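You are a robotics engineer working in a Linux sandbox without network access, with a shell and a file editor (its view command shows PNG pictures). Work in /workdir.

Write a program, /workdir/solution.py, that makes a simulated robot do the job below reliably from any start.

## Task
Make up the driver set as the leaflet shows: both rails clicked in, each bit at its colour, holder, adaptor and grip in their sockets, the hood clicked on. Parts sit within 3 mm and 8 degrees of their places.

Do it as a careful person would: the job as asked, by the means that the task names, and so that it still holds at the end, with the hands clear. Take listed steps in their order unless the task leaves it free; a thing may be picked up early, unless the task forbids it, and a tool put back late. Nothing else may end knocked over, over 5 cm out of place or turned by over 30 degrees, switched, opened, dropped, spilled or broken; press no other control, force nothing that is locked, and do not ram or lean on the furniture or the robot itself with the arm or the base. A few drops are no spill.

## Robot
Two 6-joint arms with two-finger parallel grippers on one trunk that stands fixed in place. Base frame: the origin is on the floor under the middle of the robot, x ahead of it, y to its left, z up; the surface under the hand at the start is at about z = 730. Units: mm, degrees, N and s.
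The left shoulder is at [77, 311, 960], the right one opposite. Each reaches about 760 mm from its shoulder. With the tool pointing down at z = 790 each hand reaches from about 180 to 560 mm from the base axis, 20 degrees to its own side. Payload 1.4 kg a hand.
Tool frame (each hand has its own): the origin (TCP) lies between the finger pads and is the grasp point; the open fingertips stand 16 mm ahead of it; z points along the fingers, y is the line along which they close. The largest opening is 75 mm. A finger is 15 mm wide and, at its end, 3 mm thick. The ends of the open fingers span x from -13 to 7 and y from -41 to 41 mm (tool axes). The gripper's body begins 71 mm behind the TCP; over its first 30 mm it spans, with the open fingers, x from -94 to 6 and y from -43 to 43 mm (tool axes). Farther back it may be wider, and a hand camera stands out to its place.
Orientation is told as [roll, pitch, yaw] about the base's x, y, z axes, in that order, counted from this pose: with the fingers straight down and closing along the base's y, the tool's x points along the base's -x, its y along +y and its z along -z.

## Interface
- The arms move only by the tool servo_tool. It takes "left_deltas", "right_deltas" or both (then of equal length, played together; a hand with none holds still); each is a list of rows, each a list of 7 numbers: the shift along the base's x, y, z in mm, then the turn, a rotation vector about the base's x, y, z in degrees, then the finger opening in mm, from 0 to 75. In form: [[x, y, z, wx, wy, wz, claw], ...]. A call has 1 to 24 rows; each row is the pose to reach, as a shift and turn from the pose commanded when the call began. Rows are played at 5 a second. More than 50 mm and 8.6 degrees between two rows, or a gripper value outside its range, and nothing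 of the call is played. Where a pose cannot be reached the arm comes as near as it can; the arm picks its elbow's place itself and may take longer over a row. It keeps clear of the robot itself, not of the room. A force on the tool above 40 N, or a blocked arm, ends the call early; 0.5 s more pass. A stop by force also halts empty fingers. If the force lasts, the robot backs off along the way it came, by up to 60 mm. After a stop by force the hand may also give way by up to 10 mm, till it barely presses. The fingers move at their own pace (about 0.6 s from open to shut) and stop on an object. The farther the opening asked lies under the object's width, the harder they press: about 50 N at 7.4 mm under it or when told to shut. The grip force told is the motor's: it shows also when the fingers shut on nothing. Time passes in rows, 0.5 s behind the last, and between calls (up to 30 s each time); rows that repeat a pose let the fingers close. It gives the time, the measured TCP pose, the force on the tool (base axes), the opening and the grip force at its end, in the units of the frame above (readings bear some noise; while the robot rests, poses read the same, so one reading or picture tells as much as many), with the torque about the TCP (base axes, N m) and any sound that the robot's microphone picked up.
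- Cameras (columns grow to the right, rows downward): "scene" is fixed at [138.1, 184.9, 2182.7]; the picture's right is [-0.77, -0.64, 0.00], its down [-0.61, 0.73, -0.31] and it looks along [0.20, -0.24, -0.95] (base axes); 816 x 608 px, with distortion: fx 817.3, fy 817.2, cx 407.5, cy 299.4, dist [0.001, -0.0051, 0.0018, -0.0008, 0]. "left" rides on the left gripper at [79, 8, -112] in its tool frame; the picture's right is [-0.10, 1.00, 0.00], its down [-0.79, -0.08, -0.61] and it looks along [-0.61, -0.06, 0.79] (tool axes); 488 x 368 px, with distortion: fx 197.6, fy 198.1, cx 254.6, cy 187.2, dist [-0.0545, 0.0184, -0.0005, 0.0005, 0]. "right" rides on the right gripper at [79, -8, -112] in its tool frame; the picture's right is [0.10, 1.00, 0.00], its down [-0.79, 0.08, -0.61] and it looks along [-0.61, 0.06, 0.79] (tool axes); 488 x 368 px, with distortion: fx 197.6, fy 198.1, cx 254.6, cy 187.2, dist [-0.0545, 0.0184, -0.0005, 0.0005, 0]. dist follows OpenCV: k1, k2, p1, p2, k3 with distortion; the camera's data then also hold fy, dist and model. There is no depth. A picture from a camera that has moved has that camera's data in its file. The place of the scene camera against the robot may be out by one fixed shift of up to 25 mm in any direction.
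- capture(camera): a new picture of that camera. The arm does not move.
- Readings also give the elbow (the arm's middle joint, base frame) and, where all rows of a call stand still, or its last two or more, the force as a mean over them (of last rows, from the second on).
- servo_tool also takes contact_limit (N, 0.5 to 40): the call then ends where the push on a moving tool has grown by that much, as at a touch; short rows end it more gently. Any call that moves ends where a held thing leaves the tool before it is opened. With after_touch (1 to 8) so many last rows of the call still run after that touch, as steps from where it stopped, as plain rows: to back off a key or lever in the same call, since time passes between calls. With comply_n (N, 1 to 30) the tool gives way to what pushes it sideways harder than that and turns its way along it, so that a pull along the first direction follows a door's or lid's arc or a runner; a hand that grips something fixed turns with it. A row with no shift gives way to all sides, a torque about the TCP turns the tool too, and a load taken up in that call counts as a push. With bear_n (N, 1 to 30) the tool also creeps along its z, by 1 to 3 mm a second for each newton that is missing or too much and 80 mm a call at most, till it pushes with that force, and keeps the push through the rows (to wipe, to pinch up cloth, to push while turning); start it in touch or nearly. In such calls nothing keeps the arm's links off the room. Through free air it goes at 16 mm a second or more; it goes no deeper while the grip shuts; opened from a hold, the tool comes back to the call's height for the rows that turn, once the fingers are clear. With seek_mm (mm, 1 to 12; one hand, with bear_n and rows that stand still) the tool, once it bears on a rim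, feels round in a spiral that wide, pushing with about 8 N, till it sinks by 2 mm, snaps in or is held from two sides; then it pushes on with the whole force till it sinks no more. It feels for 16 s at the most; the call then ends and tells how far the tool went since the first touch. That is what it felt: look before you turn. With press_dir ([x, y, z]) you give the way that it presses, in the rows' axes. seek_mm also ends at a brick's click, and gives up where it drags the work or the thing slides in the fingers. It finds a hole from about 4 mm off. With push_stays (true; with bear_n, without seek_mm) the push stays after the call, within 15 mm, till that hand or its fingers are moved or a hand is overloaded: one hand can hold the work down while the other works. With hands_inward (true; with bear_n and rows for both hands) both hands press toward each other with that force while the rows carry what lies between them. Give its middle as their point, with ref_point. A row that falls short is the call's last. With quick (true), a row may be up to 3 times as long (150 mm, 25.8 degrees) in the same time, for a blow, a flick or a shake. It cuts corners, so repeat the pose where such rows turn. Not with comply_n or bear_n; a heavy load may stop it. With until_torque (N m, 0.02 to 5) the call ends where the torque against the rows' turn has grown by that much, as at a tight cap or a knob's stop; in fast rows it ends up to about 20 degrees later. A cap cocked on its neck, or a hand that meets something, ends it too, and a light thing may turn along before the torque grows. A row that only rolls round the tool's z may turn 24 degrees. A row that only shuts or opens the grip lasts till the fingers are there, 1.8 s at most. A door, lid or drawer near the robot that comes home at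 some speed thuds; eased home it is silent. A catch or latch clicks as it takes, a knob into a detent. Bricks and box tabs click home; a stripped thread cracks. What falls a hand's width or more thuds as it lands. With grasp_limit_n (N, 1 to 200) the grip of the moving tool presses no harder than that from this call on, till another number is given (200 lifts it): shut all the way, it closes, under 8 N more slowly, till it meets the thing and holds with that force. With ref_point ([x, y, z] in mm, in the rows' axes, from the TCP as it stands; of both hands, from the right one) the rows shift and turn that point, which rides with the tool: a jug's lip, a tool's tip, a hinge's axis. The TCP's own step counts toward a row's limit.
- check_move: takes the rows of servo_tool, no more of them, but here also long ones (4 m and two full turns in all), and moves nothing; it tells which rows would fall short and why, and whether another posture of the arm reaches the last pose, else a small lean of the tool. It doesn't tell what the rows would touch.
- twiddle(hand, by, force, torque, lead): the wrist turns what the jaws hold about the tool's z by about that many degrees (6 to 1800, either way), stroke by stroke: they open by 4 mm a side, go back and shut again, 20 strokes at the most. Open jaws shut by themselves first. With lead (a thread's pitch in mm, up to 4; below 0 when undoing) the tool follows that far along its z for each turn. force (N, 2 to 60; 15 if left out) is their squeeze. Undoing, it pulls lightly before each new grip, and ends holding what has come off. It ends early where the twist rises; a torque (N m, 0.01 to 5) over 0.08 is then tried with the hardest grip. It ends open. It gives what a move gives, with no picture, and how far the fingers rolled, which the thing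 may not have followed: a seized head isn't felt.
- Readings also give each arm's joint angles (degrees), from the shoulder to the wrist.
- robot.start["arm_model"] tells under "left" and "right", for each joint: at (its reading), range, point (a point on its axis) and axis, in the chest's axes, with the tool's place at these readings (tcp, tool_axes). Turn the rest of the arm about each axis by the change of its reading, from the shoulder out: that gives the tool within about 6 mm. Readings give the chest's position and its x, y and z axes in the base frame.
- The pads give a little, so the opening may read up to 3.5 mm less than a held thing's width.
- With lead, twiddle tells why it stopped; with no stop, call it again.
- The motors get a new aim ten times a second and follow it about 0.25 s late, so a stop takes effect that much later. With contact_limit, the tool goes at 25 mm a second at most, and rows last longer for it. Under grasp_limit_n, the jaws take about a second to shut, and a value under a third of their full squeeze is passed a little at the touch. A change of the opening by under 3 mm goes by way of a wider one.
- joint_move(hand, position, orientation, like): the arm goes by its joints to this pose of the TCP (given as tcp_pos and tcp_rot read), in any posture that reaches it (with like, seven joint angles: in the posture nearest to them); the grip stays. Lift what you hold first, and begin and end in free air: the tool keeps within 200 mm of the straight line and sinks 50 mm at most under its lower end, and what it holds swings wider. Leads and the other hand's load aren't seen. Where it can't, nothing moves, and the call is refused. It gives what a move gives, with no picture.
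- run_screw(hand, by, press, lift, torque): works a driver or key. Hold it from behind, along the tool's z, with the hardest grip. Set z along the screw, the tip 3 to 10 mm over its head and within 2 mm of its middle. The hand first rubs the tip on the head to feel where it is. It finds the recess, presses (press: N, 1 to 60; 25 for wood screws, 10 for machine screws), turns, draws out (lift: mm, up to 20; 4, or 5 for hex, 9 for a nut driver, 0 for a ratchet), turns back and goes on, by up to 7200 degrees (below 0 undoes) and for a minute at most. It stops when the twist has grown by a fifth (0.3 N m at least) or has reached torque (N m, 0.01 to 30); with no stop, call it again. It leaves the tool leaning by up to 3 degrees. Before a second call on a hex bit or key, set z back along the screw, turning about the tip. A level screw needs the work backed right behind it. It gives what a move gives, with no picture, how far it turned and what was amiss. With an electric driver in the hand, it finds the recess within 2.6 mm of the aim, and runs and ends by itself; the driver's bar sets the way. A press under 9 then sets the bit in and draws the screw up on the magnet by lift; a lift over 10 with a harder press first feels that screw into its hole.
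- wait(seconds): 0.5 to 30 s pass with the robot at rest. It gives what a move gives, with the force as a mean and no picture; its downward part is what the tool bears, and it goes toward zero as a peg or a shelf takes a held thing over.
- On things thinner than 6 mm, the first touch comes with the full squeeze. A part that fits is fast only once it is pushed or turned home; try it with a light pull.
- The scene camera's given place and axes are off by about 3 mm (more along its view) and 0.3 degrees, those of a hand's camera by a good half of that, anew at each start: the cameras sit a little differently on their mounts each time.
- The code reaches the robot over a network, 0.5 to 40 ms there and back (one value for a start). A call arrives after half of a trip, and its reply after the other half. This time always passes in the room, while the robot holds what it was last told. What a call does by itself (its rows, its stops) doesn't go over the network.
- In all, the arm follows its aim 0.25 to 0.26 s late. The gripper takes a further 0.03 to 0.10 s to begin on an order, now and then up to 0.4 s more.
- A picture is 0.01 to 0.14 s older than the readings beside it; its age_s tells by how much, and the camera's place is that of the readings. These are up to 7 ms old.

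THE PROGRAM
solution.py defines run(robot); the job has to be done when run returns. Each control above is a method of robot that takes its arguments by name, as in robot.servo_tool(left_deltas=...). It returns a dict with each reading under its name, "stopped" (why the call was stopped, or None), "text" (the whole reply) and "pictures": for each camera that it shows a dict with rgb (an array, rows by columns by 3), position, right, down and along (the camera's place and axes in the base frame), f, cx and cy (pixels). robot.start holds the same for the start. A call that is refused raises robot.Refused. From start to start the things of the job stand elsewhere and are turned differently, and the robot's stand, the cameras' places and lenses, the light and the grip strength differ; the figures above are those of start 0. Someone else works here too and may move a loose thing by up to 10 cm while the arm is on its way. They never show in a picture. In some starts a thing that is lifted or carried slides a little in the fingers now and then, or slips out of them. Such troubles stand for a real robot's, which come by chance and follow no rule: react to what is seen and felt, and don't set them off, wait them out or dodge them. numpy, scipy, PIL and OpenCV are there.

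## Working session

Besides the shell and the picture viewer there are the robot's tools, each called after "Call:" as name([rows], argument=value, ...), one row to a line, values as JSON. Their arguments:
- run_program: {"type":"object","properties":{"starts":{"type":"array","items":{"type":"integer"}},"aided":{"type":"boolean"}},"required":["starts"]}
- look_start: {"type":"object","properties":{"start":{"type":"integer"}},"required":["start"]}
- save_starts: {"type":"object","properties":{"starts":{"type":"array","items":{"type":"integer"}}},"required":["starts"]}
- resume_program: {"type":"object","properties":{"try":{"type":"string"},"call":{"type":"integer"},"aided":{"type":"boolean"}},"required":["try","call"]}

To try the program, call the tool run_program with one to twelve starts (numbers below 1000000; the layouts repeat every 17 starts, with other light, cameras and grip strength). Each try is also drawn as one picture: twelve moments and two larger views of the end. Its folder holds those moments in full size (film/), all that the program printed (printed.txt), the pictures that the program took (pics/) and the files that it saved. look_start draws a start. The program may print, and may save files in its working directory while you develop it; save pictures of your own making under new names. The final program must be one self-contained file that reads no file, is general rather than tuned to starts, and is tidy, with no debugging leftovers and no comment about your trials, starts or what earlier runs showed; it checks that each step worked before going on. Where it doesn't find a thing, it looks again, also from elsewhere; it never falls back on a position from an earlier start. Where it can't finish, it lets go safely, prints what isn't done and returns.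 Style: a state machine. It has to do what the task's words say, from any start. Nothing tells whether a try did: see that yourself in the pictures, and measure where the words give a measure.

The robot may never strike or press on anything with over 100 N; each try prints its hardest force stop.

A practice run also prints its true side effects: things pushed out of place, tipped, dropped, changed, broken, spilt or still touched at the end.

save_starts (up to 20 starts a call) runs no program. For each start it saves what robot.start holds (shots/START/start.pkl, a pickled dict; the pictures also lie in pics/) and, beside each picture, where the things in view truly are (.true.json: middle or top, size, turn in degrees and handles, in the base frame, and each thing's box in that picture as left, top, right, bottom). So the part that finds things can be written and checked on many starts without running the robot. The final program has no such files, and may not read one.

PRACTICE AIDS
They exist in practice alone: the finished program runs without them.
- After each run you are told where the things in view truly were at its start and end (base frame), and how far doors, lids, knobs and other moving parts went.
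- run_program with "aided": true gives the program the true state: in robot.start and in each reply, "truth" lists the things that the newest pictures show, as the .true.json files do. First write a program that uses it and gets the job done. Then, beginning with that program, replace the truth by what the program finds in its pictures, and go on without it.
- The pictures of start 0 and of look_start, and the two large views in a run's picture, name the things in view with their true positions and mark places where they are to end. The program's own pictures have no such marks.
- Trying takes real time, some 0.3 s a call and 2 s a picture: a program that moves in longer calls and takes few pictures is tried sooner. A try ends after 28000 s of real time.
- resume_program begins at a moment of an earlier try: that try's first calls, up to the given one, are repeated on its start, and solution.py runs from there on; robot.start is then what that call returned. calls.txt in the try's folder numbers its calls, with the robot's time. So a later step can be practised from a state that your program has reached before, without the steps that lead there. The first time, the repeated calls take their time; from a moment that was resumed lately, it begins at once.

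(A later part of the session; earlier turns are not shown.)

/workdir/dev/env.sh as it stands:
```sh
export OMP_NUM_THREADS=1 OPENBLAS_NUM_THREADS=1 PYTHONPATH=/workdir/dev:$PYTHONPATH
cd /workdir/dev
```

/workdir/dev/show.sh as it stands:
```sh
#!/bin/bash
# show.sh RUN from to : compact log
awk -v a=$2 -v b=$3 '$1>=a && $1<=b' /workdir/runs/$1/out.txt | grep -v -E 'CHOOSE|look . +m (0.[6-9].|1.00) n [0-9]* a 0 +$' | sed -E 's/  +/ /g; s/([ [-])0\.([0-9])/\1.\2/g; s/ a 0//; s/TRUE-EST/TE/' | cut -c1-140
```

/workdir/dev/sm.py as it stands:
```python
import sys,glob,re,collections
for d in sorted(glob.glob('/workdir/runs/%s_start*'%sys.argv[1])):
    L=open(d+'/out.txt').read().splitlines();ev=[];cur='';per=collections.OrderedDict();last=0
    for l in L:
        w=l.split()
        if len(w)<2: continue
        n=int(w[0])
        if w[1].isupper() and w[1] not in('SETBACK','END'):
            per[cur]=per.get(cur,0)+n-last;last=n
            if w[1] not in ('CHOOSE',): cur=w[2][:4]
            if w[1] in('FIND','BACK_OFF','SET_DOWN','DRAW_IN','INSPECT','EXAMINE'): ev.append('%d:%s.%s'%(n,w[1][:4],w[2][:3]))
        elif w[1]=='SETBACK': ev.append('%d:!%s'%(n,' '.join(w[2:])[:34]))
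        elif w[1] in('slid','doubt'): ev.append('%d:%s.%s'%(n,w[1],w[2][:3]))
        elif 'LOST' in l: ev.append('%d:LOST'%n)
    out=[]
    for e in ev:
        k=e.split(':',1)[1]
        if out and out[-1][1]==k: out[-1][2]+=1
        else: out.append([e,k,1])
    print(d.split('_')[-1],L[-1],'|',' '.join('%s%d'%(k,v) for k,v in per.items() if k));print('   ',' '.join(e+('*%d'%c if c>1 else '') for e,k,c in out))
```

Call:
run_program(starts=[111,119,123,124,126,127,131,134,128,133], aided=true)

```text
start 111: the program ran to its end; ended at 676 s after 474 calls; force stops 0; side effects: none; picture: runs/037_start111/film.png
truly, at the start (base frame, mm): red collar bit middle [510.0, 230.0, 765.0], turned -90.0 degrees; orange collar bit middle [450.0, 190.0, 765.0], turned -90.0 degrees; yellow collar bit middle [510.0, 150.0, 765.0], turned -90.0 degrees; green collar bit middle [450.0, 270.0, 765.0], turned -90.0 degrees; blue collar bit middle [450.0, 150.0, 765.0], turned -90.0 degrees; purple collar bit middle [510.0, 190.0, 765.0], turned -90.0 degrees; pink collar bit middle [450.0, 230.0, 765.0], turned -90.0 degrees; white collar bit middle [510.0, 270.0, 765.0], turned -90.0 degrees; silver bit holder middle [435.0, -265.0, 767.0], turned -90.0 degrees; gold socket adaptor middle [414.0, -235.0, 762.0], turned 89.0 degrees; stubby grip middle [468.0, -409.0, 765.0], turned -9.0 degrees; bit rail middle [614.0, 68.0, 747.0], turned 159.0 degrees; bit rail middle [618.0, -46.0, 747.0], turned 7.0 degrees; clear hood middle [559.0, -312.0, 770.0], turned -70.0 degrees; driver case middle [470.0, -30.0, 749.0], turned -90.0 degrees; driver set board middle [510.0, -30.0, 742.0], turned -90.0 degrees
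truly, at the end (base frame, mm): red collar bit middle [476.0, 49.0, 773.0], turned 90.0 degrees; orange collar bit middle [476.0, 27.0, 773.0], turned -91.0 degrees; yellow collar bit middle [477.0, 5.0, 773.0], turned -89.0 degrees; green collar bit middle [476.0, -17.0, 773.0], turned -91.0 degrees; blue collar bit middle [476.0, -45.0, 773.0], turned 150.0 degrees; purple collar bit middle [476.0, -67.0, 773.0], turned -90.0 degrees; pink collar bit middle [476.0, -89.0, 773.0], turned 150.0 degrees; white collar bit middle [476.0, -111.0, 773.0], turned -150.0 degrees; silver bit holder middle [452.0, 29.0, 773.0], turned -27.0 degrees; gold socket adaptor middle [452.0, -31.0, 768.0], turned 150.0 degrees; stubby grip middle [453.0, -91.0, 771.0], turned 21.0 degrees; bit rail middle [476.0, -78.0, 753.0], turned 90.0 degrees; bit rail middle [476.0, 16.0, 753.0], turned 90.0 degrees; clear hood middle [464.0, -31.0, 776.0], turned 90.0 degrees; blue plug middle [458.0, 672.0, 736.0], turned -90.0 degrees
The set is made up.

start 119: the program ran to its end; ended at 1256 s after 919 calls; force stops 0; side effects: none; picture: runs/037_start119/film.png
truly, at the start (base frame, mm): red collar bit middle [560.0, 130.0, 765.0], turned -90.0 degrees; orange collar bit middle [500.0, 90.0, 765.0], turned -90.0 degrees; yellow collar bit middle [560.0, 50.0, 765.0], turned -90.0 degrees; green collar bit middle [500.0, 170.0, 765.0], turned -90.0 degrees; blue collar bit middle [500.0, 50.0, 765.0], turned -90.0 degrees; purple collar bit middle [560.0, 90.0, 765.0], turned -90.0 degrees; pink collar bit middle [500.0, 130.0, 765.0], turned -90.0 degrees; white collar bit middle [560.0, 170.0, 765.0], turned -90.0 degrees; silver bit holder middle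 [485.0, -365.0, 767.0], turned -90.0 degrees; gold socket adaptor middle [499.0, -265.0, 762.0], turned 141.0 degrees; stubby grip middle [502.0, -405.0, 765.0], turned -43.0 degrees; bit rail middle [679.0, -61.0, 747.0], turned 165.0 degrees; bit rail middle [694.0, -204.0, 747.0], turned 148.0 degrees; clear hood middle [657.0, -386.0, 770.0], turned -97.0 degrees; blue plug middle [508.0, 572.0, 736.0], turned -90.0 degrees; slip printer middle [675.0, 640.0, 794.0], turned -90.0 degrees
truly, at the end (base frame, mm): red collar bit middle [526.0, -50.0, 773.0], turned -150.0 degrees; orange collar bit middle [526.0, -71.0, 773.0], turned -90.0 degrees; yellow collar bit middle [526.0, -93.0, 773.0], turned -30.0 degrees; green collar bit middle [526.0, -116.0, 773.0], turned -30.0 degrees; blue collar bit middle [526.0, -143.0, 773.0], turned -90.0 degrees; purple collar bit middle [526.0, -166.0, 773.0], turned -30.0 degrees; pink collar bit middle [526.0, -187.0, 773.0], turned -30.0 degrees; white collar bit middle [526.0, -209.0, 773.0], turned -32.0 degrees; silver bit holder middle [502.0, -69.0, 773.0], turned -150.0 degrees; gold socket adaptor middle [502.0, -129.0, 768.0], turned -149.0 degrees; stubby grip middle [503.0, -190.0, 771.0], turned 44.0 degrees; bit rail middle [526.0, -82.0, 753.0], turned -90.0 degrees; bit rail middle [526.0, -176.0, 753.0], turned -90.0 degrees; clear hood middle [514.0, -129.0, 776.0], turned 90.0 degrees; blue plug middle [508.0, 572.0, 736.0], turned -90.0 degrees; driver case middle [519.0, -129.0, 749.0], turned -90.0 degrees
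The set is made up.

start 123: the program ran to its end; ended at 738 s after 522 calls; force stops 0; side effects: none; picture: runs/037_start123/film.png
truly, at the start (base frame, mm): red collar bit middle [510.0, 180.0, 765.0], turned -90.0 degrees; orange collar bit middle [450.0, 140.0, 765.0], turned -90.0 degrees; yellow collar bit middle [510.0, 100.0, 765.0], turned -90.0 degrees; green collar bit middle [450.0, 220.0, 765.0], turned -90.0 degrees; blue collar bit middle [450.0, 100.0, 765.0], turned -90.0 degrees; purple collar bit middle [510.0, 140.0, 765.0], turned -90.0 degrees; pink collar bit middle [450.0, 180.0, 765.0], turned -90.0 degrees; white collar bit middle [510.0, 220.0, 765.0], turned -90.0 degrees; silver bit holder middle [435.0, -315.0, 767.0], turned -90.0 degrees; gold socket adaptor middle [405.0, -264.0, 762.0], turned -170.0 degrees; stubby grip middle [365.0, -507.0, 740.0], turned 1.0 degrees; bit rail middle [570.0, -20.0, 747.0], turned -90.0 degrees; bit rail middle [639.0, -223.0, 747.0], turned 40.0 degrees; clear hood middle [503.0, -445.0, 770.0], turned 83.0 degrees; driver case middle [470.0, -80.0, 749.0], turned -90.0 degrees; driver set board middle [510.0, -80.0, 742.0], turned -90.0 degrees
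truly, at the end (base frame, mm): red collar bit middle [476.0, 0.0, 773.0], turned 149.0 degrees; orange collar bit middle [476.0, -22.0, 773.0], turned -90.0 degrees; yellow collar bit middle [476.0, -44.0, 773.0], turned -89.0 degrees; green collar bit middle [477.0, -66.0, 773.0], turned -89.0 degrees; blue collar bit middle [476.0, -94.0, 773.0], turned -89.0 degrees; purple collar bit middle [476.0, -116.0, 773.0], turned -29.0 degrees; pink collar bit middle [476.0, -139.0, 773.0], turned -30.0 degrees; white collar bit middle [476.0, -160.0, 773.0], turned -150.0 degrees; silver bit holder middle [452.0, -20.0, 773.0], turned -91.0 degrees; gold socket adaptor middle [452.0, -81.0, 768.0], turned -89.0 degrees; stubby grip middle [453.0, -140.0, 771.0], turned 51.0 degrees; bit rail middle [476.0, -33.0, 753.0], turned -90.0 degrees; bit rail middle [476.0, -127.0, 753.0], turned 90.0 degrees; clear hood middle [464.0, -80.0, 776.0], turned -90.0 degrees; blue plug middle [458.0, 622.0, 736.0], turned -90.0 degrees; driver case middle [469.0, -80.0, 749.0], turned -90.0 degrees
The set is made up.

start 124: the program ran to its end; ended at 848 s after 568 calls; force stops 0; side effects: none; picture: runs/037_start124/film.png
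truly, at the start (base frame, mm): red collar bit middle [560.0, 180.0, 765.0], turned -90.0 degrees; orange collar bit middle [500.0, 140.0, 765.0], turned -90.0 degrees; yellow collar bit middle [560.0, 100.0, 765.0], turned -90.0 degrees; green collar bit middle [500.0, 220.0, 765.0], turned -90.0 degrees; blue collar bit middle [500.0, 100.0, 765.0], turned -90.0 degrees; purple collar bit middle [560.0, 140.0, 765.0], turned -90.0 degrees; pink collar bit middle [500.0, 180.0, 765.0], turned -90.0 degrees; white collar bit middle [560.0, 220.0, 765.0], turned -90.0 degrees; silver bit holder middle [485.0, -315.0, 767.0], turned -90.0 degrees; gold socket adaptor middle [386.0, -280.0, 752.0], turned 68.0 degrees; stubby grip middle [440.0, -424.0, 765.0], turned -9.0 degrees; bit rail middle [674.0, -15.0, 747.0], turned 30.0 degrees; bit rail middle [667.0, -236.0, 747.0], turned -88.0 degrees; clear hood middle [576.0, -318.0, 770.0], turned -105.0 degrees; blue plug middle [508.0, 622.0, 736.0], turned -90.0 degrees; slip printer middle [675.0, 690.0, 794.0], turned -90.0 degrees
truly, at the end (base frame, mm): red collar bit middle [526.0, 0.0, 773.0], turned -30.0 degrees; orange collar bit middle [526.0, -22.0, 773.0], turned -89.0 degrees; yellow collar bit middle [526.0, -44.0, 773.0], turned -90.0 degrees; green collar bit middle [526.0, -66.0, 773.0], turned -150.0 degrees; blue collar bit middle [526.0, -94.0, 773.0], turned -150.0 degrees; purple collar bit middle [526.0, -116.0, 773.0], turned -150.0 degrees; pink collar bit middle [526.0, -138.0, 773.0], turned -150.0 degrees; white collar bit middle [526.0, -160.0, 773.0], turned 90.0 degrees; silver bit holder middle [502.0, -20.0, 773.0], turned -30.0 degrees; gold socket adaptor middle [502.0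, -80.0, 768.0], turned 150.0 degrees; stubby grip middle [503.0, -140.0, 771.0], turned 79.0 degrees; bit rail middle [526.0, -33.0, 753.0], turned 90.0 degrees; bit rail middle [526.0, -127.0, 753.0], turned 90.0 degrees; clear hood middle [514.0, -80.0, 776.0], turned -90.0 degrees; blue plug middle [508.0, 622.0, 736.0], turned -90.0 degrees
The set is made up.

start 126: the program ran to its end; ended at 896 s after 593 calls; force stops 0; side effects: none; picture: runs/037_start126/film.png
truly, at the start (base frame, mm): red collar bit middle [510.0, 280.0, 765.0], turned -90.0 degrees; orange collar bit middle [450.0, 240.0, 765.0], turned -90.0 degrees; yellow collar bit middle [510.0, 200.0, 765.0], turned -90.0 degrees; green collar bit middle [450.0, 320.0, 765.0], turned -90.0 degrees; blue collar bit middle [450.0, 200.0, 765.0], turned -90.0 degrees; purple collar bit middle [510.0, 240.0, 765.0], turned -90.0 degrees; pink collar bit middle [450.0, 280.0, 765.0], turned -90.0 degrees; white collar bit middle [510.0, 320.0, 765.0], turned -90.0 degrees; silver bit holder middle [435.0, -215.0, 767.0], turned -90.0 degrees; gold socket adaptor middle [413.0, -173.0, 762.0], turned -117.0 degrees; stubby grip middle [437.0, -410.0, 740.0], turned -2.0 degrees; bit rail middle [644.0, 75.0, 747.0], turned 66.0 degrees; bit rail middle [620.0, -106.0, 747.0], turned 58.0 degrees; clear hood middle [587.0, -283.0, 770.0], turned -46.0 degrees; driver case middle [470.0, 20.0, 749.0], turned -90.0 degrees; driver set board middle [510.0, 20.0, 742.0], turned -90.0 degrees
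truly, at the end (base frame, mm): red collar bit middle [476.0, 100.0, 773.0], turned 89.0 degrees; orange collar bit middle [476.0, 78.0, 773.0], turned 89.0 degrees; yellow collar bit middle [476.0, 56.0, 773.0], turned 150.0 degrees; green collar bit middle [476.0, 34.0, 773.0], turned -89.0 degrees; blue collar bit middle [476.0, 6.0, 773.0], turned -150.0 degrees; purple collar bit middle [476.0, -16.0, 773.0], turned 152.0 degrees; pink collar bit middle [476.0, -38.0, 773.0], turned -91.0 degrees; white collar bit middle [476.0, -60.0, 773.0], turned 150.0 degrees; silver bit holder middle [452.0, 80.0, 773.0], turned -30.0 degrees; gold socket adaptor middle [452.0, 20.0, 768.0], turned 149.0 degrees; stubby grip middle [452.0, -40.0, 771.0], turned -43.0 degrees; bit rail middle [476.0, 67.0, 753.0], turned 90.0 degrees; bit rail middle [476.0, -27.0, 753.0], turned 90.0 degrees; clear hood middle [464.0, 20.0, 776.0], turned 90.0 degrees; blue plug middle [458.0, 722.0, 736.0], turned -90.0 degrees
The set is made up.

start 127: the program ran to its end; ended at 820 s after 544 calls; force stops 0; side effects: none; picture: runs/037_start127/film.png
truly, at the start (base frame, mm): red collar bit middle [510.0, 180.0, 765.0], turned -90.0 degrees; orange collar bit middle [450.0, 140.0, 765.0], turned -90.0 degrees; yellow collar bit middle [510.0, 100.0, 765.0], turned -90.0 degrees; green collar bit middle [450.0, 220.0, 765.0], turned -90.0 degrees; blue collar bit middle [450.0, 100.0, 765.0], turned -90.0 degrees; purple collar bit middle [510.0, 140.0, 765.0], turned -90.0 degrees; pink collar bit middle [450.0, 180.0, 765.0], turned -90.0 degrees; white collar bit middle [510.0, 220.0, 765.0], turned -90.0 degrees; silver bit holder middle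 [435.0, -315.0, 767.0], turned -90.0 degrees; gold socket adaptor middle [457.0, -231.0, 762.0], turned -36.0 degrees; stubby grip middle [379.0, -408.0, 765.0], turned 50.0 degrees; bit rail middle [673.0, -21.0, 738.0], turned -92.0 degrees; bit rail middle [605.0, -118.0, 747.0], turned -56.0 degrees; clear hood middle [530.0, -335.0, 770.0], turned -90.0 degrees; driver case middle [470.0, -80.0, 749.0], turned -90.0 degrees; driver set board middle [510.0, -80.0, 742.0], turned -90.0 degrees
truly, at the end (base frame, mm): red collar bit middle [476.0, -1.0, 773.0], turned 147.0 degrees; orange collar bit middle [476.0, -23.0, 773.0], turned -90.0 degrees; yellow collar bit middle [476.0, -45.0, 773.0], turned -90.0 degrees; green collar bit middle [476.0, -67.0, 773.0], turned -92.0 degrees; blue collar bit middle [476.0, -95.0, 773.0], turned -89.0 degrees; purple collar bit middle [476.0, -117.0, 773.0], turned -30.0 degrees; pink collar bit middle [476.0, -139.0, 773.0], turned -90.0 degrees; white collar bit middle [476.0, -161.0, 773.0], turned -151.0 degrees; silver bit holder middle [452.0, -21.0, 773.0], turned 150.0 degrees; gold socket adaptor middle [452.0, -81.0, 768.0], turned 34.0 degrees; stubby grip middle [453.0, -141.0, 771.0], turned 139.0 degrees; bit rail middle [476.0, -128.0, 753.0], turned -90.0 degrees; bit rail middle [476.0, -34.0, 753.0], turned 90.0 degrees; clear hood middle [464.0, -81.0, 776.0], turned 90.0 degrees; blue plug middle [458.0, 622.0, 736.0], turned -90.0 degrees
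The set is made up.

start 131: the program ran to its end; ended at 866 s after 601 calls; force stops 0; side effects: none; picture: runs/037_start131/film.png
truly, at the start (base frame, mm): red collar bit middle [560.0, 280.0, 765.0], turned -90.0 degrees; orange collar bit middle [500.0, 240.0, 765.0], turned -90.0 degrees; yellow collar bit middle [560.0, 200.0, 765.0], turned -90.0 degrees; green collar bit middle [500.0, 320.0, 765.0], turned -90.0 degrees; blue collar bit middle [500.0, 200.0, 765.0], turned -90.0 degrees; purple collar bit middle [560.0, 240.0, 765.0], turned -90.0 degrees; pink collar bit middle [500.0, 280.0, 765.0], turned -90.0 degrees; white collar bit middle [560.0, 320.0, 765.0], turned -90.0 degrees; silver bit holder middle [485.0, -215.0, 767.0], turned -90.0 degrees; gold socket adaptor middle [463.0, -152.0, 762.0], turned 39.0 degrees; stubby grip middle [535.0, -356.0, 765.0], turned -14.0 degrees; bit rail middle [689.0, 104.0, 747.0], turned -113.0 degrees; bit rail middle [686.0, -68.0, 747.0], turned 32.0 degrees; clear hood middle [637.0, -237.0, 770.0], turned 179.0 degrees; blue plug middle [508.0, 722.0, 736.0], turned -90.0 degrees
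truly, at the end (base frame, mm): red collar bit middle [526.0, 99.0, 773.0], turned 150.0 degrees; orange collar bit middle [526.0, 77.0, 773.0], turned -90.0 degrees; yellow collar bit middle [527.0, 55.0, 773.0], turned -90.0 degrees; green collar bit middle [526.0, 34.0, 773.0], turned -150.0 degrees; blue collar bit middle [526.0, 5.0, 773.0], turned -30.0 degrees; purple collar bit middle [526.0, -17.0, 773.0], turned -90.0 degrees; pink collar bit middle [526.0, -39.0, 773.0], turned 150.0 degrees; white collar bit middle [526.0, -60.0, 773.0], turned -150.0 degrees; silver bit holder middle [502.0, 79.0, 773.0], turned -30.0 degrees; gold socket adaptor middle [502.0, 19.0, 768.0], turned -29.0 degrees; stubby grip middle [503.0, -41.0, 771.0], turned 58.0 degrees; bit rail middle [526.0, 66.0, 753.0], turned 90.0 degrees; bit rail middle [526.0, -28.0, 753.0], turned 90.0 degrees; clear hood middle [514.0, 19.0, 776.0], turned -90.0 degrees; blue plug middle [508.0, 722.0, 736.0], turned -90.0 degrees
The set is made up.

start 134: the program ran to its end; ended at 807 s after 491 calls; force stops 0; side effects: none; picture: runs/037_start134/film.png
truly, at the start (base frame, mm): red collar bit middle [510.0, 130.0, 765.0], turned -90.0 degrees; orange collar bit middle [450.0, 90.0, 765.0], turned -90.0 degrees; yellow collar bit middle [510.0, 50.0, 765.0], turned -90.0 degrees; green collar bit middle [450.0, 170.0, 765.0], turned -90.0 degrees; blue collar bit middle [450.0, 50.0, 765.0], turned -90.0 degrees; purple collar bit middle [510.0, 90.0, 765.0], turned -90.0 degrees; pink collar bit middle [450.0, 130.0, 765.0], turned -90.0 degrees; white collar bit middle [510.0, 170.0, 765.0], turned -90.0 degrees; silver bit holder middle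 [435.0, -365.0, 767.0], turned -90.0 degrees; gold socket adaptor middle [477.0, -288.0, 762.0], turned -147.0 degrees; stubby grip middle [390.0, -457.0, 765.0], turned 102.0 degrees; bit rail middle [643.0, -64.0, 747.0], turned -132.0 degrees; bit rail middle [663.0, -157.0, 743.0], turned 104.0 degrees; clear hood middle [596.0, -366.0, 770.0], turned 66.0 degrees; blue plug middle [458.0, 572.0, 736.0], turned -90.0 degrees; driver case middle [470.0, -130.0, 749.0], turned -90.0 degrees
truly, at the end (base frame, mm): red collar bit middle [476.0, -51.0, 773.0], turned -31.0 degrees; orange collar bit middle [476.0, -73.0, 773.0], turned -92.0 degrees; yellow collar bit middle [476.0, -95.0, 773.0], turned -29.0 degrees; green collar bit middle [476.0, -117.0, 773.0], turned -33.0 degrees; blue collar bit middle [476.0, -145.0, 773.0], turned -28.0 degrees; purple collar bit middle [476.0, -167.0, 773.0], turned -28.0 degrees; pink collar bit middle [476.0, -189.0, 773.0], turned -30.0 degrees; white collar bit middle [476.0, -211.0, 773.0], turned -30.0 degrees; silver bit holder middle [452.0, -71.0, 773.0], turned -30.0 degrees; gold socket adaptor middle [452.0, -131.0, 768.0], turned 155.0 degrees; stubby grip middle [452.0, -191.0, 771.0], turned -169.0 degrees; bit rail middle [476.0, -84.0, 753.0], turned -90.0 degrees; bit rail middle [476.0, -178.0, 753.0], turned -90.0 degrees; clear hood middle [464.0, -131.0, 776.0], turned 90.0 degrees; blue plug middle [458.0, 572.0, 736.0], turned -90.0 degrees; driver case middle [469.0, -131.0, 749.0], turned -90.0 degrees
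The set is made up.

start 128: the program ran to its end; ended at 729 s after 488 calls; force stops 0; side effects: none; picture: runs/037_start128/film.png
truly, at the start (base frame, mm): red collar bit middle [510.0, 230.0, 765.0], turned -90.0 degrees; orange collar bit middle [450.0, 190.0, 765.0], turned -90.0 degrees; yellow collar bit middle [510.0, 150.0, 765.0], turned -90.0 degrees; green collar bit middle [450.0, 270.0, 765.0], turned -90.0 degrees; blue collar bit middle [450.0, 150.0, 765.0], turned -90.0 degrees; purple collar bit middle [510.0, 190.0, 765.0], turned -90.0 degrees; pink collar bit middle [450.0, 230.0, 765.0], turned -90.0 degrees; white collar bit middle [510.0, 270.0, 765.0], turned -90.0 degrees; silver bit holder middle [435.0, -265.0, 767.0], turned -90.0 degrees; gold socket adaptor middle [414.0, -235.0, 762.0], turned 89.0 degrees; stubby grip middle [468.0, -409.0, 765.0], turned -9.0 degrees; bit rail middle [614.0, 68.0, 747.0], turned 159.0 degrees; bit rail middle [618.0, -46.0, 747.0], turned 7.0 degrees; clear hood middle [559.0, -312.0, 770.0], turned -70.0 degrees; driver case middle [470.0, -30.0, 749.0], turned -90.0 degrees; driver set board middle [510.0, -30.0, 742.0], turned -90.0 degrees
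truly, at the end (base frame, mm): red collar bit middle [476.0, 49.0, 773.0], turned -91.0 degrees; orange collar bit middle [476.0, 27.0, 773.0], turned -92.0 degrees; yellow collar bit middle [476.0, 5.0, 773.0], turned -90.0 degrees; green collar bit middle [476.0, -17.0, 773.0], turned -89.0 degrees; blue collar bit middle [476.0, -45.0, 773.0], turned 150.0 degrees; purple collar bit middle [476.0, -67.0, 773.0], turned -152.0 degrees; pink collar bit middle [476.0, -89.0, 773.0], turned 150.0 degrees; white collar bit middle [476.0, -111.0, 773.0], turned -149.0 degrees; silver bit holder middle [452.0, 29.0, 773.0], turned -31.0 degrees; gold socket adaptor middle [452.0, -31.0, 768.0], turned 30.0 degrees; stubby grip middle [453.0, -91.0, 771.0], turned 1.0 degrees; bit rail middle [476.0, -78.0, 753.0], turned 90.0 degrees; bit rail middle [476.0, 16.0, 753.0], turned 90.0 degrees; clear hood middle [464.0, -31.0, 776.0], turned 90.0 degrees; blue plug middle [458.0, 672.0, 736.0], turned -90.0 degrees
The set is made up.

start 133: the program ran to its end; ended at 1000 s after 605 calls; force stops 0; side effects: none; picture: runs/037_start133/film.png
truly, at the start (base frame, mm): red collar bit middle [560.0, 130.0, 765.0], turned -90.0 degrees; orange collar bit middle [500.0, 90.0, 765.0], turned -90.0 degrees; yellow collar bit middle [560.0, 50.0, 765.0], turned -90.0 degrees; green collar bit middle [500.0, 170.0, 765.0], turned -90.0 degrees; blue collar bit middle [500.0, 50.0, 765.0], turned -90.0 degrees; purple collar bit middle [560.0, 90.0, 765.0], turned -90.0 degrees; pink collar bit middle [500.0, 130.0, 765.0], turned -90.0 degrees; white collar bit middle [560.0, 170.0, 765.0], turned -90.0 degrees; silver bit holder middle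 [485.0, -365.0, 767.0], turned -90.0 degrees; gold socket adaptor middle [469.0, -262.0, 762.0], turned -38.0 degrees; stubby grip middle [478.0, -485.0, 765.0], turned -172.0 degrees; bit rail middle [728.0, -113.0, 738.0], turned -99.0 degrees; bit rail middle [591.0, -157.0, 747.0], turned -91.0 degrees; clear hood middle [609.0, -332.0, 770.0], turned -14.0 degrees; driver case middle [520.0, -130.0, 749.0], turned -90.0 degrees; driver set board middle [560.0, -130.0, 742.0], turned -90.0 degrees
truly, at the end (base frame, mm): red collar bit middle [526.0, -49.0, 773.0], turned -29.0 degrees; orange collar bit middle [526.0, -72.0, 773.0], turned -30.0 degrees; yellow collar bit middle [526.0, -94.0, 773.0], turned -29.0 degrees; green collar bit middle [526.0, -116.0, 773.0], turned -29.0 degrees; blue collar bit middle [526.0, -144.0, 773.0], turned -90.0 degrees; purple collar bit middle [526.0, -166.0, 773.0], turned -150.0 degrees; pink collar bit middle [526.0, -188.0, 773.0], turned -90.0 degrees; white collar bit middle [526.0, -210.0, 773.0], turned -88.0 degrees; silver bit holder middle [502.0, -69.0, 773.0], turned -91.0 degrees; gold socket adaptor middle [502.0, -130.0, 768.0], turned 32.0 degrees; stubby grip middle [503.0, -190.0, 771.0], turned -143.0 degrees; bit rail middle [526.0, -177.0, 753.0], turned -90.0 degrees; bit rail middle [526.0, -83.0, 753.0], turned -90.0 degrees; clear hood middle [514.0, -130.0, 776.0], turned 90.0 degrees; blue plug middle [508.0, 572.0, 736.0], turned -90.0 degrees; driver case middle [519.0, -130.0, 749.0], turned -90.0 degrees
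The set is made up.
```

```bash
cd /workdir; . dev/env.sh; python3 sm.py 037 2>&1 | cut -c1-900
```

```text
start111 474 END cpu 61 real 911 | None23 grip44 rail62 red28 oran27 yell25 gree25 blue33 purp32 pink29 whit27 hold37 adap43 hood37
    23:FIND.gri 38:doubt.ada 44:doubt.rai*2 142:slid.ora 222:slid.blu 283:slid.pin 313:slid.whi*2 402:slid.ada 435:INSP.hoo 443:doubt.hoo
start119 919 END cpu 108 real 1774 | None24 rail139 red29 oran38 yell18 gree33 blue43 purp28 pink37 whit130 hold28 adap40 grip31 hood299
    26:doubt.rai 40:SET_.rai 67:doubt.rai*2 115:SET_.rai 126:doubt.rai 148:BACK.rai 401:slid.whi 404:SET_.whi*4 556:slid.ada 618:INSP.hoo 624:DRAW.hoo 626:doubt.hoo*2 635:DRAW.hoo 637:doubt.hoo 644:LOST 647:doubt.hoo*2 662:slid.hoo 679:BACK.hoo*8 865:!the part does not go in 870:SET_.hoo 881:doubt.hoo
start123 522 END cpu 73 real 1032 | None23 hood39 rail55 red31 oran26 yell31 gree28 blue29 purp25 pink34 whit30 hold29 adap53 grip87
    23:FIND.hoo 27:doubt.rai*2 238:slid.pur 353:slid.ada 425:slid.gri 442:BACK.gri*2 483:INSP.hoo 492:doubt.hoo
start124 568 END cpu 86 real 1134 | None23 adap58 rail90 red27 oran29 yell32 gree45 blue29 purp33 pink30 whit73 hold31 grip25 hood41
    23:FIND.ada 44:doubt.rai*2 98:slid.rai 101:SET_.rai 113:doubt.rai 230:slid.gre 369:SET_.whi 378:FIND.whi 394:slid.whi 525:INSP.hoo 531:doubt.hoo*2
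start126 593 END cpu 86 real 1181 | None23 rail173 red31 oran26 yell19 gree33 blue34 purp31 pink28 whit33 hold31 adap40 grip49 hood40
    23:DRAW.rai 27:doubt.rai*3 74:!stopped in row 3 (right hand): the*2 104:SET_.rai 118:doubt.rai*2 159:SET_.rai 171:doubt.rai 515:SET_.gri 551:INSP.hoo 561:doubt.hoo
start127 544 END cpu 101 real 1128 | None23 rail159 red30 oran32 yell27 gree21 blue35 purp26 pink22 whit29 hold29 adap44 grip26 hood39
    23:FIND.rai 27:doubt.rai 38:slid.rai 41:SET_.rai 52:doubt.rai 61:slid.rai 74:doubt.rai 90:slid.rai 94:SET_.rai 105:doubt.rai 117:SET_.rai 129:doubt.rai 143:SET_.rai 154:doubt.rai 256:slid.yel 340:slid.pur 415:slid.hol 503:INSP.hoo 509:doubt.hoo*2
start128 488 END cpu 69 real 970 | None23 grip42 rail100 red30 oran25 yell34 gree22 blue28 purp24 pink28 whit21 hold25 adap40 hood44
    23:FIND.gri 43:doubt.rai 68:BACK.rai 96:doubt.rai 105:SET_.rai 119:doubt.rai 154:slid.red 266:slid.blu 316:slid.pin 341:slid.whi 380:doubt.hoo 442:INSP.hoo 450:doubt.hoo
start131 601 END cpu 80 real 1179 | None23 grip68 rail133 red35 oran28 yell26 gree37 blue23 purp47 pink26 whit33 hold28 adap43 hood49
    23:FIND.gri 25:DRAW.rai 29:doubt.rai*3 52:slid.rai 55:SET_.rai 65:doubt.rai*2 119:SET_.rai 131:doubt.rai 317:slid.pur 332:BACK.pur 363:slid.pin 516:BACK.gri*2 550:INSP.hoo 560:doubt.hoo 570:slid.hoo
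start133 605 END cpu 127 real 1383 | None23 rail143 adap57 hood38 red36 oran21 yell24 gree73 blue24 purp36 pink24 whit60 hold24 grip20
    23:FIND.rai 25:FIND.ada 29:doubt.hoo 39:FIND.hoo 43:doubt.rai 56:slid.rai 58:SET_.rai 68:doubt.rai*2 101:SET_.rai 112:doubt.rai 121:SET_.rai 135:doubt.rai 144:SET_.rai 159:doubt.rai 281:SET_.gre 300:slid.gre 431:SET_.whi 449:slid.whi*2 567:INSP.hoo 573:doubt.hoo*2
start134 491 END cpu 117 real 1139 | None24 rail117 gree38 hood45 red31 oran32 yell24 blue20 purp24 pink26 whit20 hold23 adap38 grip27
    24:FIND.rai 26:FIND.gre 29:FIND.hoo 34:doubt.rai 58:EXAM.rai 60:doubt.rai*3 74:!the jaws are empty 76:FIND.rai 80:doubt.rai 89:slid.rai*2 91:SET_.rai 103:doubt.rai 111:SET_.rai 124:doubt.rai 185:slid.ora 368:slid.hol 384:doubt.hoo*2 447:INSP.hoo 455:doubt.hoo 462:slid.hoo*2
```

```bash
cd /workdir; . dev/env.sh; bash show.sh 037_start119 618 760 | head -120
```

```text
618 check grip [2.0 1.19 -.19 -.12] 94.00 .90
618 INSPECT hood right
620 check red bit [1.7 -.64 .02 .63] 18.20 .80
620 check orange bit [2.6 -.06 -.42 .44] 22.60 .88
620 check yellow bit [2.3 .20 .31 .25] 24.10 .80
620 check green bit [1.8 -.02 .12 -.04] 28.00 .94
620 check blue bit [1.8 -.29 .16 .56] 32.30 .82
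620 check purple bit [2.3 .20 .19 .05] 32.50 .90
620 check pink bit [2.4 -.47 .25 .73] 39.70 .74
620 check white bit [2.5 -.07 .27 .25] 38.30 .74
620 check holder [2.3 -.54 -.16 1.20] 32.85 .77
620 check adaptor [2.4 -.13 .09 -.72] 28.20 .58
620 check grip [2.0 -.33 .02 1.36] 158.00 .66
622 check orange bit [2.6 .17 -.22 .13] 18.10 .92
622 check yellow bit [2.4 -.04 -.24 .62] 24.60 .77
622 check green bit [2.4 -.07 -.16 -.36] 20.40 .87
622 check blue bit [1.8 -.38 .04 .03] 23.70 .82
622 check purple bit [2.0 -.05 -.13 -.19] 25.10 .85
622 check pink bit [2.1 -.19 -.06 .01] 22.60 .69
622 check white bit [2.4 -.10 -.09 .40] 28.90 .84
622 check holder [2.0 -.56 -.46 .84] 29.70 .55
622 check adaptor [2.5 -.22 .09 -.62] 20.80 .65
622 check grip [2.1 .93 -.21 -.53] 116.00 .89
624 check red bit [2.0 -.01 .12 .43] 19.60 .77
624 check orange bit [2.6 -.08 -.35 .40] 23.70 .83
624 check yellow bit [2.7 .16 .08 .50] 22.60 .95
624 check green bit [2.2 -.62 -.08 .82] 24.90 .78
624 check blue bit [2.4 -.27 .30 -.52] 23.80 .87
624 check purple bit [2.3 -.59 -.17 1.01] 22.40 .74
624 check pink bit [2.6 -.15 .13 -.15] 15.20 .93
624 check white bit [2.0 -.46 -.09 1.03] 21.90 .84
624 check holder [1.40 -.14 -.26 -1.34] 29.00 .37
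624 check adaptor [2.4 -.47 .24 -.17] 19.80 .69
624 check grip [1.34 .21 .24 .80] 100.00 .69
624 APPROACH hood right
624 DRAW_IN hood right
624 stroke right l0 t-46 [-119.2 13.7 -.00] [59.3]
626 doubt hood 310.00 .84
626 found hood [137.3 -255.6 29.7] [-.00 -.00 1.00] 1.46 .82 False False
628 align [.31 -1.7 -2.8 .27 .45 -.00] 2.29
630 trimmed [-.21 -.52 -.39 -.29 .03 -.33]
633 drawn [-.82 -.60 -.18 -.05 -.03 .06]
635 doubt hood 303.00 .05
635 found hood [120.7 -253.9 29.9] [.00 -.00 1.00] 1.00 .93 False False
635 APPROACH hood right
635 DRAW_IN hood right
635 stroke right l0 t-45 [-94.2 12.2 -.00] [60.9]
637 doubt hood 315.00 .83
637 found hood [120.2 -254.0 29.8] [.00 -.00 1.00] 1.44 .83 False False
639 align [1.32 -2.3 .14 .32 -.37 -.39] 1.85
640 trimmed [.05 -.12 -.10 -.12 -.00 -.15]
642 drawn [8.3 -.93 11.5 -.36 -2.5 -.27]
644 look r LOST m .14 n 239 a 4 
644 APPROACH hood right
644 pick right l19 t0 True [24.2]
647 doubt hood 194.00 .17
647 found hood [45.1 -245.4 30.0] [.00 .00 1.00] 1.32 .78 False False
647 APPROACH hood right
647 pick right l9 t0 True [5.5]
649 doubt hood 246.00 .95
649 found hood [45.1 -245.5 29.9] [-.00 .00 1.00] 1.30 .95 False False
649 GRASP hood right
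651 align [.96 -1.7 -2.5 -.22 -.10 -.29] 2.19
656 trimmed [.33 -.31 .36 .05 .04 .06]
657 shut 57.70 [6.7 -.00 50.3]
659 look r m .85 n 326 held .86 TE [-1.30 .96 .06] tilt 0/0
659 lifted 57.70
659 CARRY hood right
659 way .36 seat l10 t0 [32.0]
662 look r m .78 n 479 held .48 TE [-.88 -1.17 -6.5] tilt 3/1
662 slid hood [-5.8 -.11 6.5 .02 -2.6 -.04] .48 .75 184.00 193.00
662 CARRY hood right
662 way .51 seat l7 t0 [30.5]
665 look r m .79 n 509 held .74 TE [-.50 -6.5 -1.8] tilt 1/0
666 LINE_UP hood right
667 look r m .68 n 565 held .52 TE [-.36 -6.5 -1.36] tilt 1/0
667 align [1.02 -1.6 -1.9 -.07 .01 -.16] 2.17
671 trimmed [.41 .12 .02 .41 .03 .02]
672 look r m .68 n 558 held .56 TE [-.52 -5.7 -.75] tilt 0/0
672 align [.85 .48 .70 .55 .14 .02] .79
674 trimmed [-.05 -.27 .24 .29 .07 .05]
675 dip -> [-.12 .54 6.8 -.58 .03 .07]
675 CLICK_IN hood right
677 look r m .73 n 557 held .50 TE [-.16 -5.4 -1.6] tilt 2/1
677 push 7.27 2 .00 -> [.92 .48 4.3 .95 -.02 .14] [2.9 -.10 7.4] 
679 look r m .73 n 555 held .52 TE [-.27 -5.4 -.55] tilt 2/1
679 push 2 3 .00 -> [.96 .47 4.3 .92 -.02 .17] [-3.5 -2.2 5.7] 
679 BACK_OFF hood right
681 LINE_UP hood right
682 look r m .68 n 553 held .53 TE [.16 -5.2 -1.6] tilt 2/1
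682 align [.90 -2.2 2.9 -.92 -.17 -.19] 2.38
684 trimmed [-.25 -.07 -.17 -.51 .07 -.01]
685 look r m .73 n 473 held .61 TE [.29 -5.4 -1.5] tilt 2/1
685 align [-.06 -1.26 -1.07 -.68 -.04 -.13] 1.15
693 trimmed [-.36 -.56 -.11 -.16 .04 .16]
694 look r m .73 n 464 held .59 TE [-.08 -5.5 -1.00] tilt 1/1
694 align [-.57 -1.26 -.56 -.37 .16 .09] 1.05
702 trimmed [-.58 -.89 -.24 -.19 .09 -.04]
703 dip -> [1.38 1.40 7.9 .23 -.09 -.02]
703 CLICK_IN hood right
705 look r m .72 n 552 held .54 TE [-.43 -5.4 -.88] tilt 2/1
705 push 8.43 2 .00 -> [1.14 1.8 4.6 .66 -.16 -.17] [3.3 .10 6.7] 
707 look r m .72 n 554 held .51 TE [-.55 -5.6 -.90] tilt 2/1
707 push 2 3 .00 -> [1.20 1.9 4.7 .65 -.11 -.12] [-3.2 -3.3 4.1] 
707 BACK_OFF hood right
709 LINE_UP hood right
710 look r m .71 n 551 held .56 TE [.13 -5.5 -1.15] tilt 2/1
710 align [1.05 3.7 1.30 -.51 -.16 .17] 2.92
713 trimmed [.24 .18 .14 .61 .21 -.04]
714 look r m .73 n 568 held .58 TE [-.09 -5.2 -1.10] tilt 1/1
714 align [1.29 -2.3 .35 .68 .79 -.17] 2.27
718 trimmed [.01 .24 .10 .20 .19 .05]
719 look r m .74 n 462 held .60 TE [.08 -5.7 -.97] tilt 1/0
719 align [-.26 2.0 .48 .23 .34 .11] 1.63
720 trimmed [-.19 .01 .19 -.30 .05 .02]
721 dip -> [-.57 .35 6.6 .24 .07 .09]
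721 CLICK_IN hood right
723 look r m .70 n 558 held .56 TE [-.68 -5.4 -1.45] tilt 2/1
723 push 7.12 2 .00 -> [.22 .47 5.2 .26 -.29 .04] [3.9 -.50 7.8] 
725 look r m .69 n 557 held .56 TE [-.66 -5.5 -1.42] tilt 2/1
```

```bash
cd /workdir; . dev/env.sh; bash show.sh 037_start119 860 920 | head -70;  bash show.sh 037_start126 60 104 | cut -c1-200
```

```text
861 look r m .78 n 556 held .56 TE [-.04 -5.8 -1.15] tilt 2/0
861 push 7.51 2 .00 -> [-.57 -.68 4.9 -.54 -.08 .63] [-7.7 -2.7 3.3] 
863 look r m .75 n 559 held .50 TE [-.47 -5.7 -.91] tilt 2/0
863 push 2 3 .00 -> [-.16 -.73 4.7 -.57 -.11 .35] [-5.8 -2.2 5.0] 
863 BACK_OFF hood right
865 SETBACK the part does not go in
865 RECOVER hood right
868 look r m .79 n 514 held .62 TE [-.16 -5.5 -1.5] tilt 2/0
868 CARRY hood right
868 way 6.17 [-170.0 60.0 -10.4] l7 t0 [103.1]
870 look r m .90 n 500 held .72 TE [.66 -5.1 -1.19] tilt 2/0
870 SET_DOWN hood right
872 look r m .74 n 426 held .70 TE [-.24 -5.7 -.32] tilt 2/0
872 align [.66 1.5 -.82 .39 .19 .28] .49
873 trimmed [.15 .29 -.25 .18 .06 .02]
874 LET_GO hood right
879 found hood [-171.2 52.0 20.1] [-.00 .00 1.00] 1.50 .78 False False
879 APPROACH hood right
879 pick right l20 t0 True [120.1]
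881 doubt hood 191.00 .82
881 found hood [-170.8 51.7 20.2] [-.00 .00 1.00] 1.50 .83 False False
881 GRASP hood right
883 align [1.7 -2.2 1.03 .31 .11 -.21] 2.07
886 trimmed [.10 -.30 .59 -.13 -.10 .03]
887 shut 57.70 [15.2 -.00 49.3]
889 look r m .94 n 547 held .88 TE [1.6 .78 -1.6] tilt 0/0
889 lifted 57.70
889 CARRY hood right
889 way .01 seat l20 t0 [47.1]
891 look r m .81 n 476 held .83 TE [.07 .16 -.61] tilt 1/1
892 LINE_UP hood right
893 look r m .73 n 548 held .59 TE [.72 -.41 -1.22] tilt 0/0
893 align [.99 -.68 -1.8 .42 .05 .20] 1.90
901 trimmed [1.5 -.18 -.19 .32 -.01 -.05]
902 look r m .62 n 546 held .51 TE [.21 .84 -.97] tilt 0/0
902 align [1.7 -.47 -.52 .42 -.36 -.10] 2.04
906 trimmed [-.15 .02 -.19 .42 .03 .01]
907 look r m .71 n 453 held .57 TE [.19 -.20 -1.11] tilt 1/1
907 align [-.62 -.56 -.66 .48 .44 -.00] .67
907 trimmed [-.33 -.38 -.17 .38 .13 -.01]
908 dip -> [1.36 .09 7.5 -.58 -.11 -.02]
908 CLICK_IN hood right
910 look r m .72 n 548 held .43 TE [.46 -.04 -1.43] tilt 0/0
910 push 8.01 2 .00 -> [-.90 -.22 2.2 -.24 .55 .11] [3.9 2.2 7.6] 
911 press 6 0 [.60 1.00 9.0] 
912 press 10 0 [2.5 .70 13.7] 
913 press 15 0 [5.0 .90 20.2] snap
913 LET_GO hood right
917 FINISH hood right
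919 END cpu 108 real 1774
62 trimmed [-.17 -.12 -.26 .07 .14 .03]
63 look r m .82 n 805 held .12 TE [.77 4.7 7.6] tilt 2/0
63 align [-.63 -.01 -.32 .21 .38 .20] .56
66 trimmed [-.16 -.24 -.12 .03 .06 .17]
67 dip -> [-.56 -.39 2.7 -.43 .34 -.28]
67 CLICK_IN rail right
69 look r m .79 n 822 held .14 TE [.82 4.8 7.9] tilt 1/1
69 push 3.24 2 .00 -> [-2.3 -1.5 -2.8 -.48 .60 -.01] [1.00 -.20 5.9] 
70 press 6 0 [-.50 .30 8.5] 
71 press 10 0 [-.10 1.6 12.4] 
72 press 15 0 [1.20 .90 19.0] 
73 press 21 0 [2.5 1.30 25.2] 
74 SETBACK stopped in row 3 (right hand): the arm was blocked; the commanded pose is now the measured one
74 RECOVER rail right
78 look r m .88 n 542 held .15 TE [.18 5.1 7.2] tilt 0/0
78 CARRY rail right
78 way .79 seat l42 t0 [70.4]
80 look r m .90 n 547 held .17 TE [1.01 5.4 7.0] tilt 0/1
81 LINE_UP rail right
82 look r m .82 n 809 held .15 TE [.88 4.2 8.0] tilt 0/0
82 align [.65 .46 .05 .27 -.16 -.09] .74
90 trimmed [.29 -.16 -.05 .04 -.05 .01]
91 dip -> [-1.10 -.80 2.1 -.48 .72 -.06]
91 CLICK_IN rail right
93 look r m .79 n 829 held .15 TE [.96 4.1 8.0] tilt 0/1
93 push 2.62 2 .00 -> [-3.6 -1.8 -3.0 -.36 .71 -.00] [1.7 1.5 3.3] 
94 press 6 0 [-3.0 -1.5 6.9] 
95 press 10 0 [-.60 -.70 10.7] 
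96 press 15 0 [1.8 1.20 18.0] 
97 press 21 0 [-3.8 -2.3 24.2] 
98 SETBACK stopped in row 3 (right hand): the arm was blocked; the commanded pose is now the measured one
98 RECOVER rail right
102 look r m .87 n 548 held .16 TE [.35 5.7 7.7] tilt 0/1
102 CARRY rail right
102 way 8.30 [-136.0 -20.0 -10.0] l42 t0 [93.8]
104 look r m .94 n 673 held .03 TE [1.01 4.6 8.4] tilt 0/0
104 SET_DOWN rail right
```

```bash
cd /workdir; . dev/env.sh; bash show.sh 037_start126 23 62 | cut -c1-200; bash show.sh 037_start126 104 125 | cut -c1-200; python3 ds.py 037_start126 '[49,55,57,63,104]' 1 3
```

```text
23 found adaptor [-57.0 -192.7 22.5] [.00 -.00 1.00] 1.50 .63 False False
23 found grip [-31.6 -431.8 .10] [-1.00 .00 .00] .59 .59 False False
23 APPROACH rail None
23 DRAW_IN rail None
23 stroke left l0 t45 [-86.7 38.8 -.00] [53.6]
27 doubt rail 159.00 .89
27 found rail [174.3 55.5 7.1] [-.00 .00 1.00] .93 .89 False False
29 align [.95 -.69 -1.36 -.13 -.05 .09] 1.26
32 trimmed [.07 -.32 .02 .12 -.22 .30]
34 drawn [6.2 -1.18 8.8 -.59 -1.8 .35]
36 doubt rail 157.00 .28
36 found rail [100.2 90.4 7.0] [.00 .00 1.00] 1.48 .82 False False
36 APPROACH rail left
36 pick right l41 t0 True [8.3]
41 doubt rail 128.00 .62
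41 GRASP rail right
43 align [.44 -1.7 -2.4 .09 .12 -.34] 2.07
49 trimmed [.12 .50 -.23 -.34 -.10 -.28]
50 shut 14.70 [5.9 -.00 39.8]
52 look r m .88 n 636 held .06 TE [1.8 4.2 7.2] tilt 1/1
52 lifted 14.70
52 CARRY rail right
52 way .79 seat l42 t0 [70.8]
54 look r m .90 n 545 held .16 TE [.53 5.4 7.7] tilt 1/1
55 LINE_UP rail right
56 look r m .81 n 783 held .14 TE [.70 4.3 7.5] tilt 1/0
56 align [.59 -.45 -1.43 .10 -.06 .41] 1.18
62 trimmed [-.17 -.12 -.26 .07 .14 .03]
104 look r m .94 n 673 held .03 TE [1.01 4.6 8.4] tilt 0/0
104 SET_DOWN rail right
106 look r m .79 n 553 held .07 TE [-.24 5.3 8.1] tilt 0/1
106 align [.79 3.3 2.6 .52 -.21 -.44] 1.09
107 trimmed [.09 .03 .06 -.31 -.14 -.07]
108 LET_GO rail right
113 found rail [-140.0 -19.0 -3.0] [-.00 .00 1.00] .56 .93 False False
113 face [.00 .00 1.00] .61 1.52
113 APPROACH rail right
113 pick left l20 t0 True [133.7]
118 doubt rail 135.00 .97
118 found rail [-140.1 -18.6 -3.1] [.00 .00 1.00] .50 .97 False False
118 GRASP rail left
120 align [1.8 -2.7 .55 .06 -.06 .08] 2.29
123 trimmed [-.02 .24 .13 .21 .04 -.10]
124 shut 14.80 [6.7 -.00 24.6]
```

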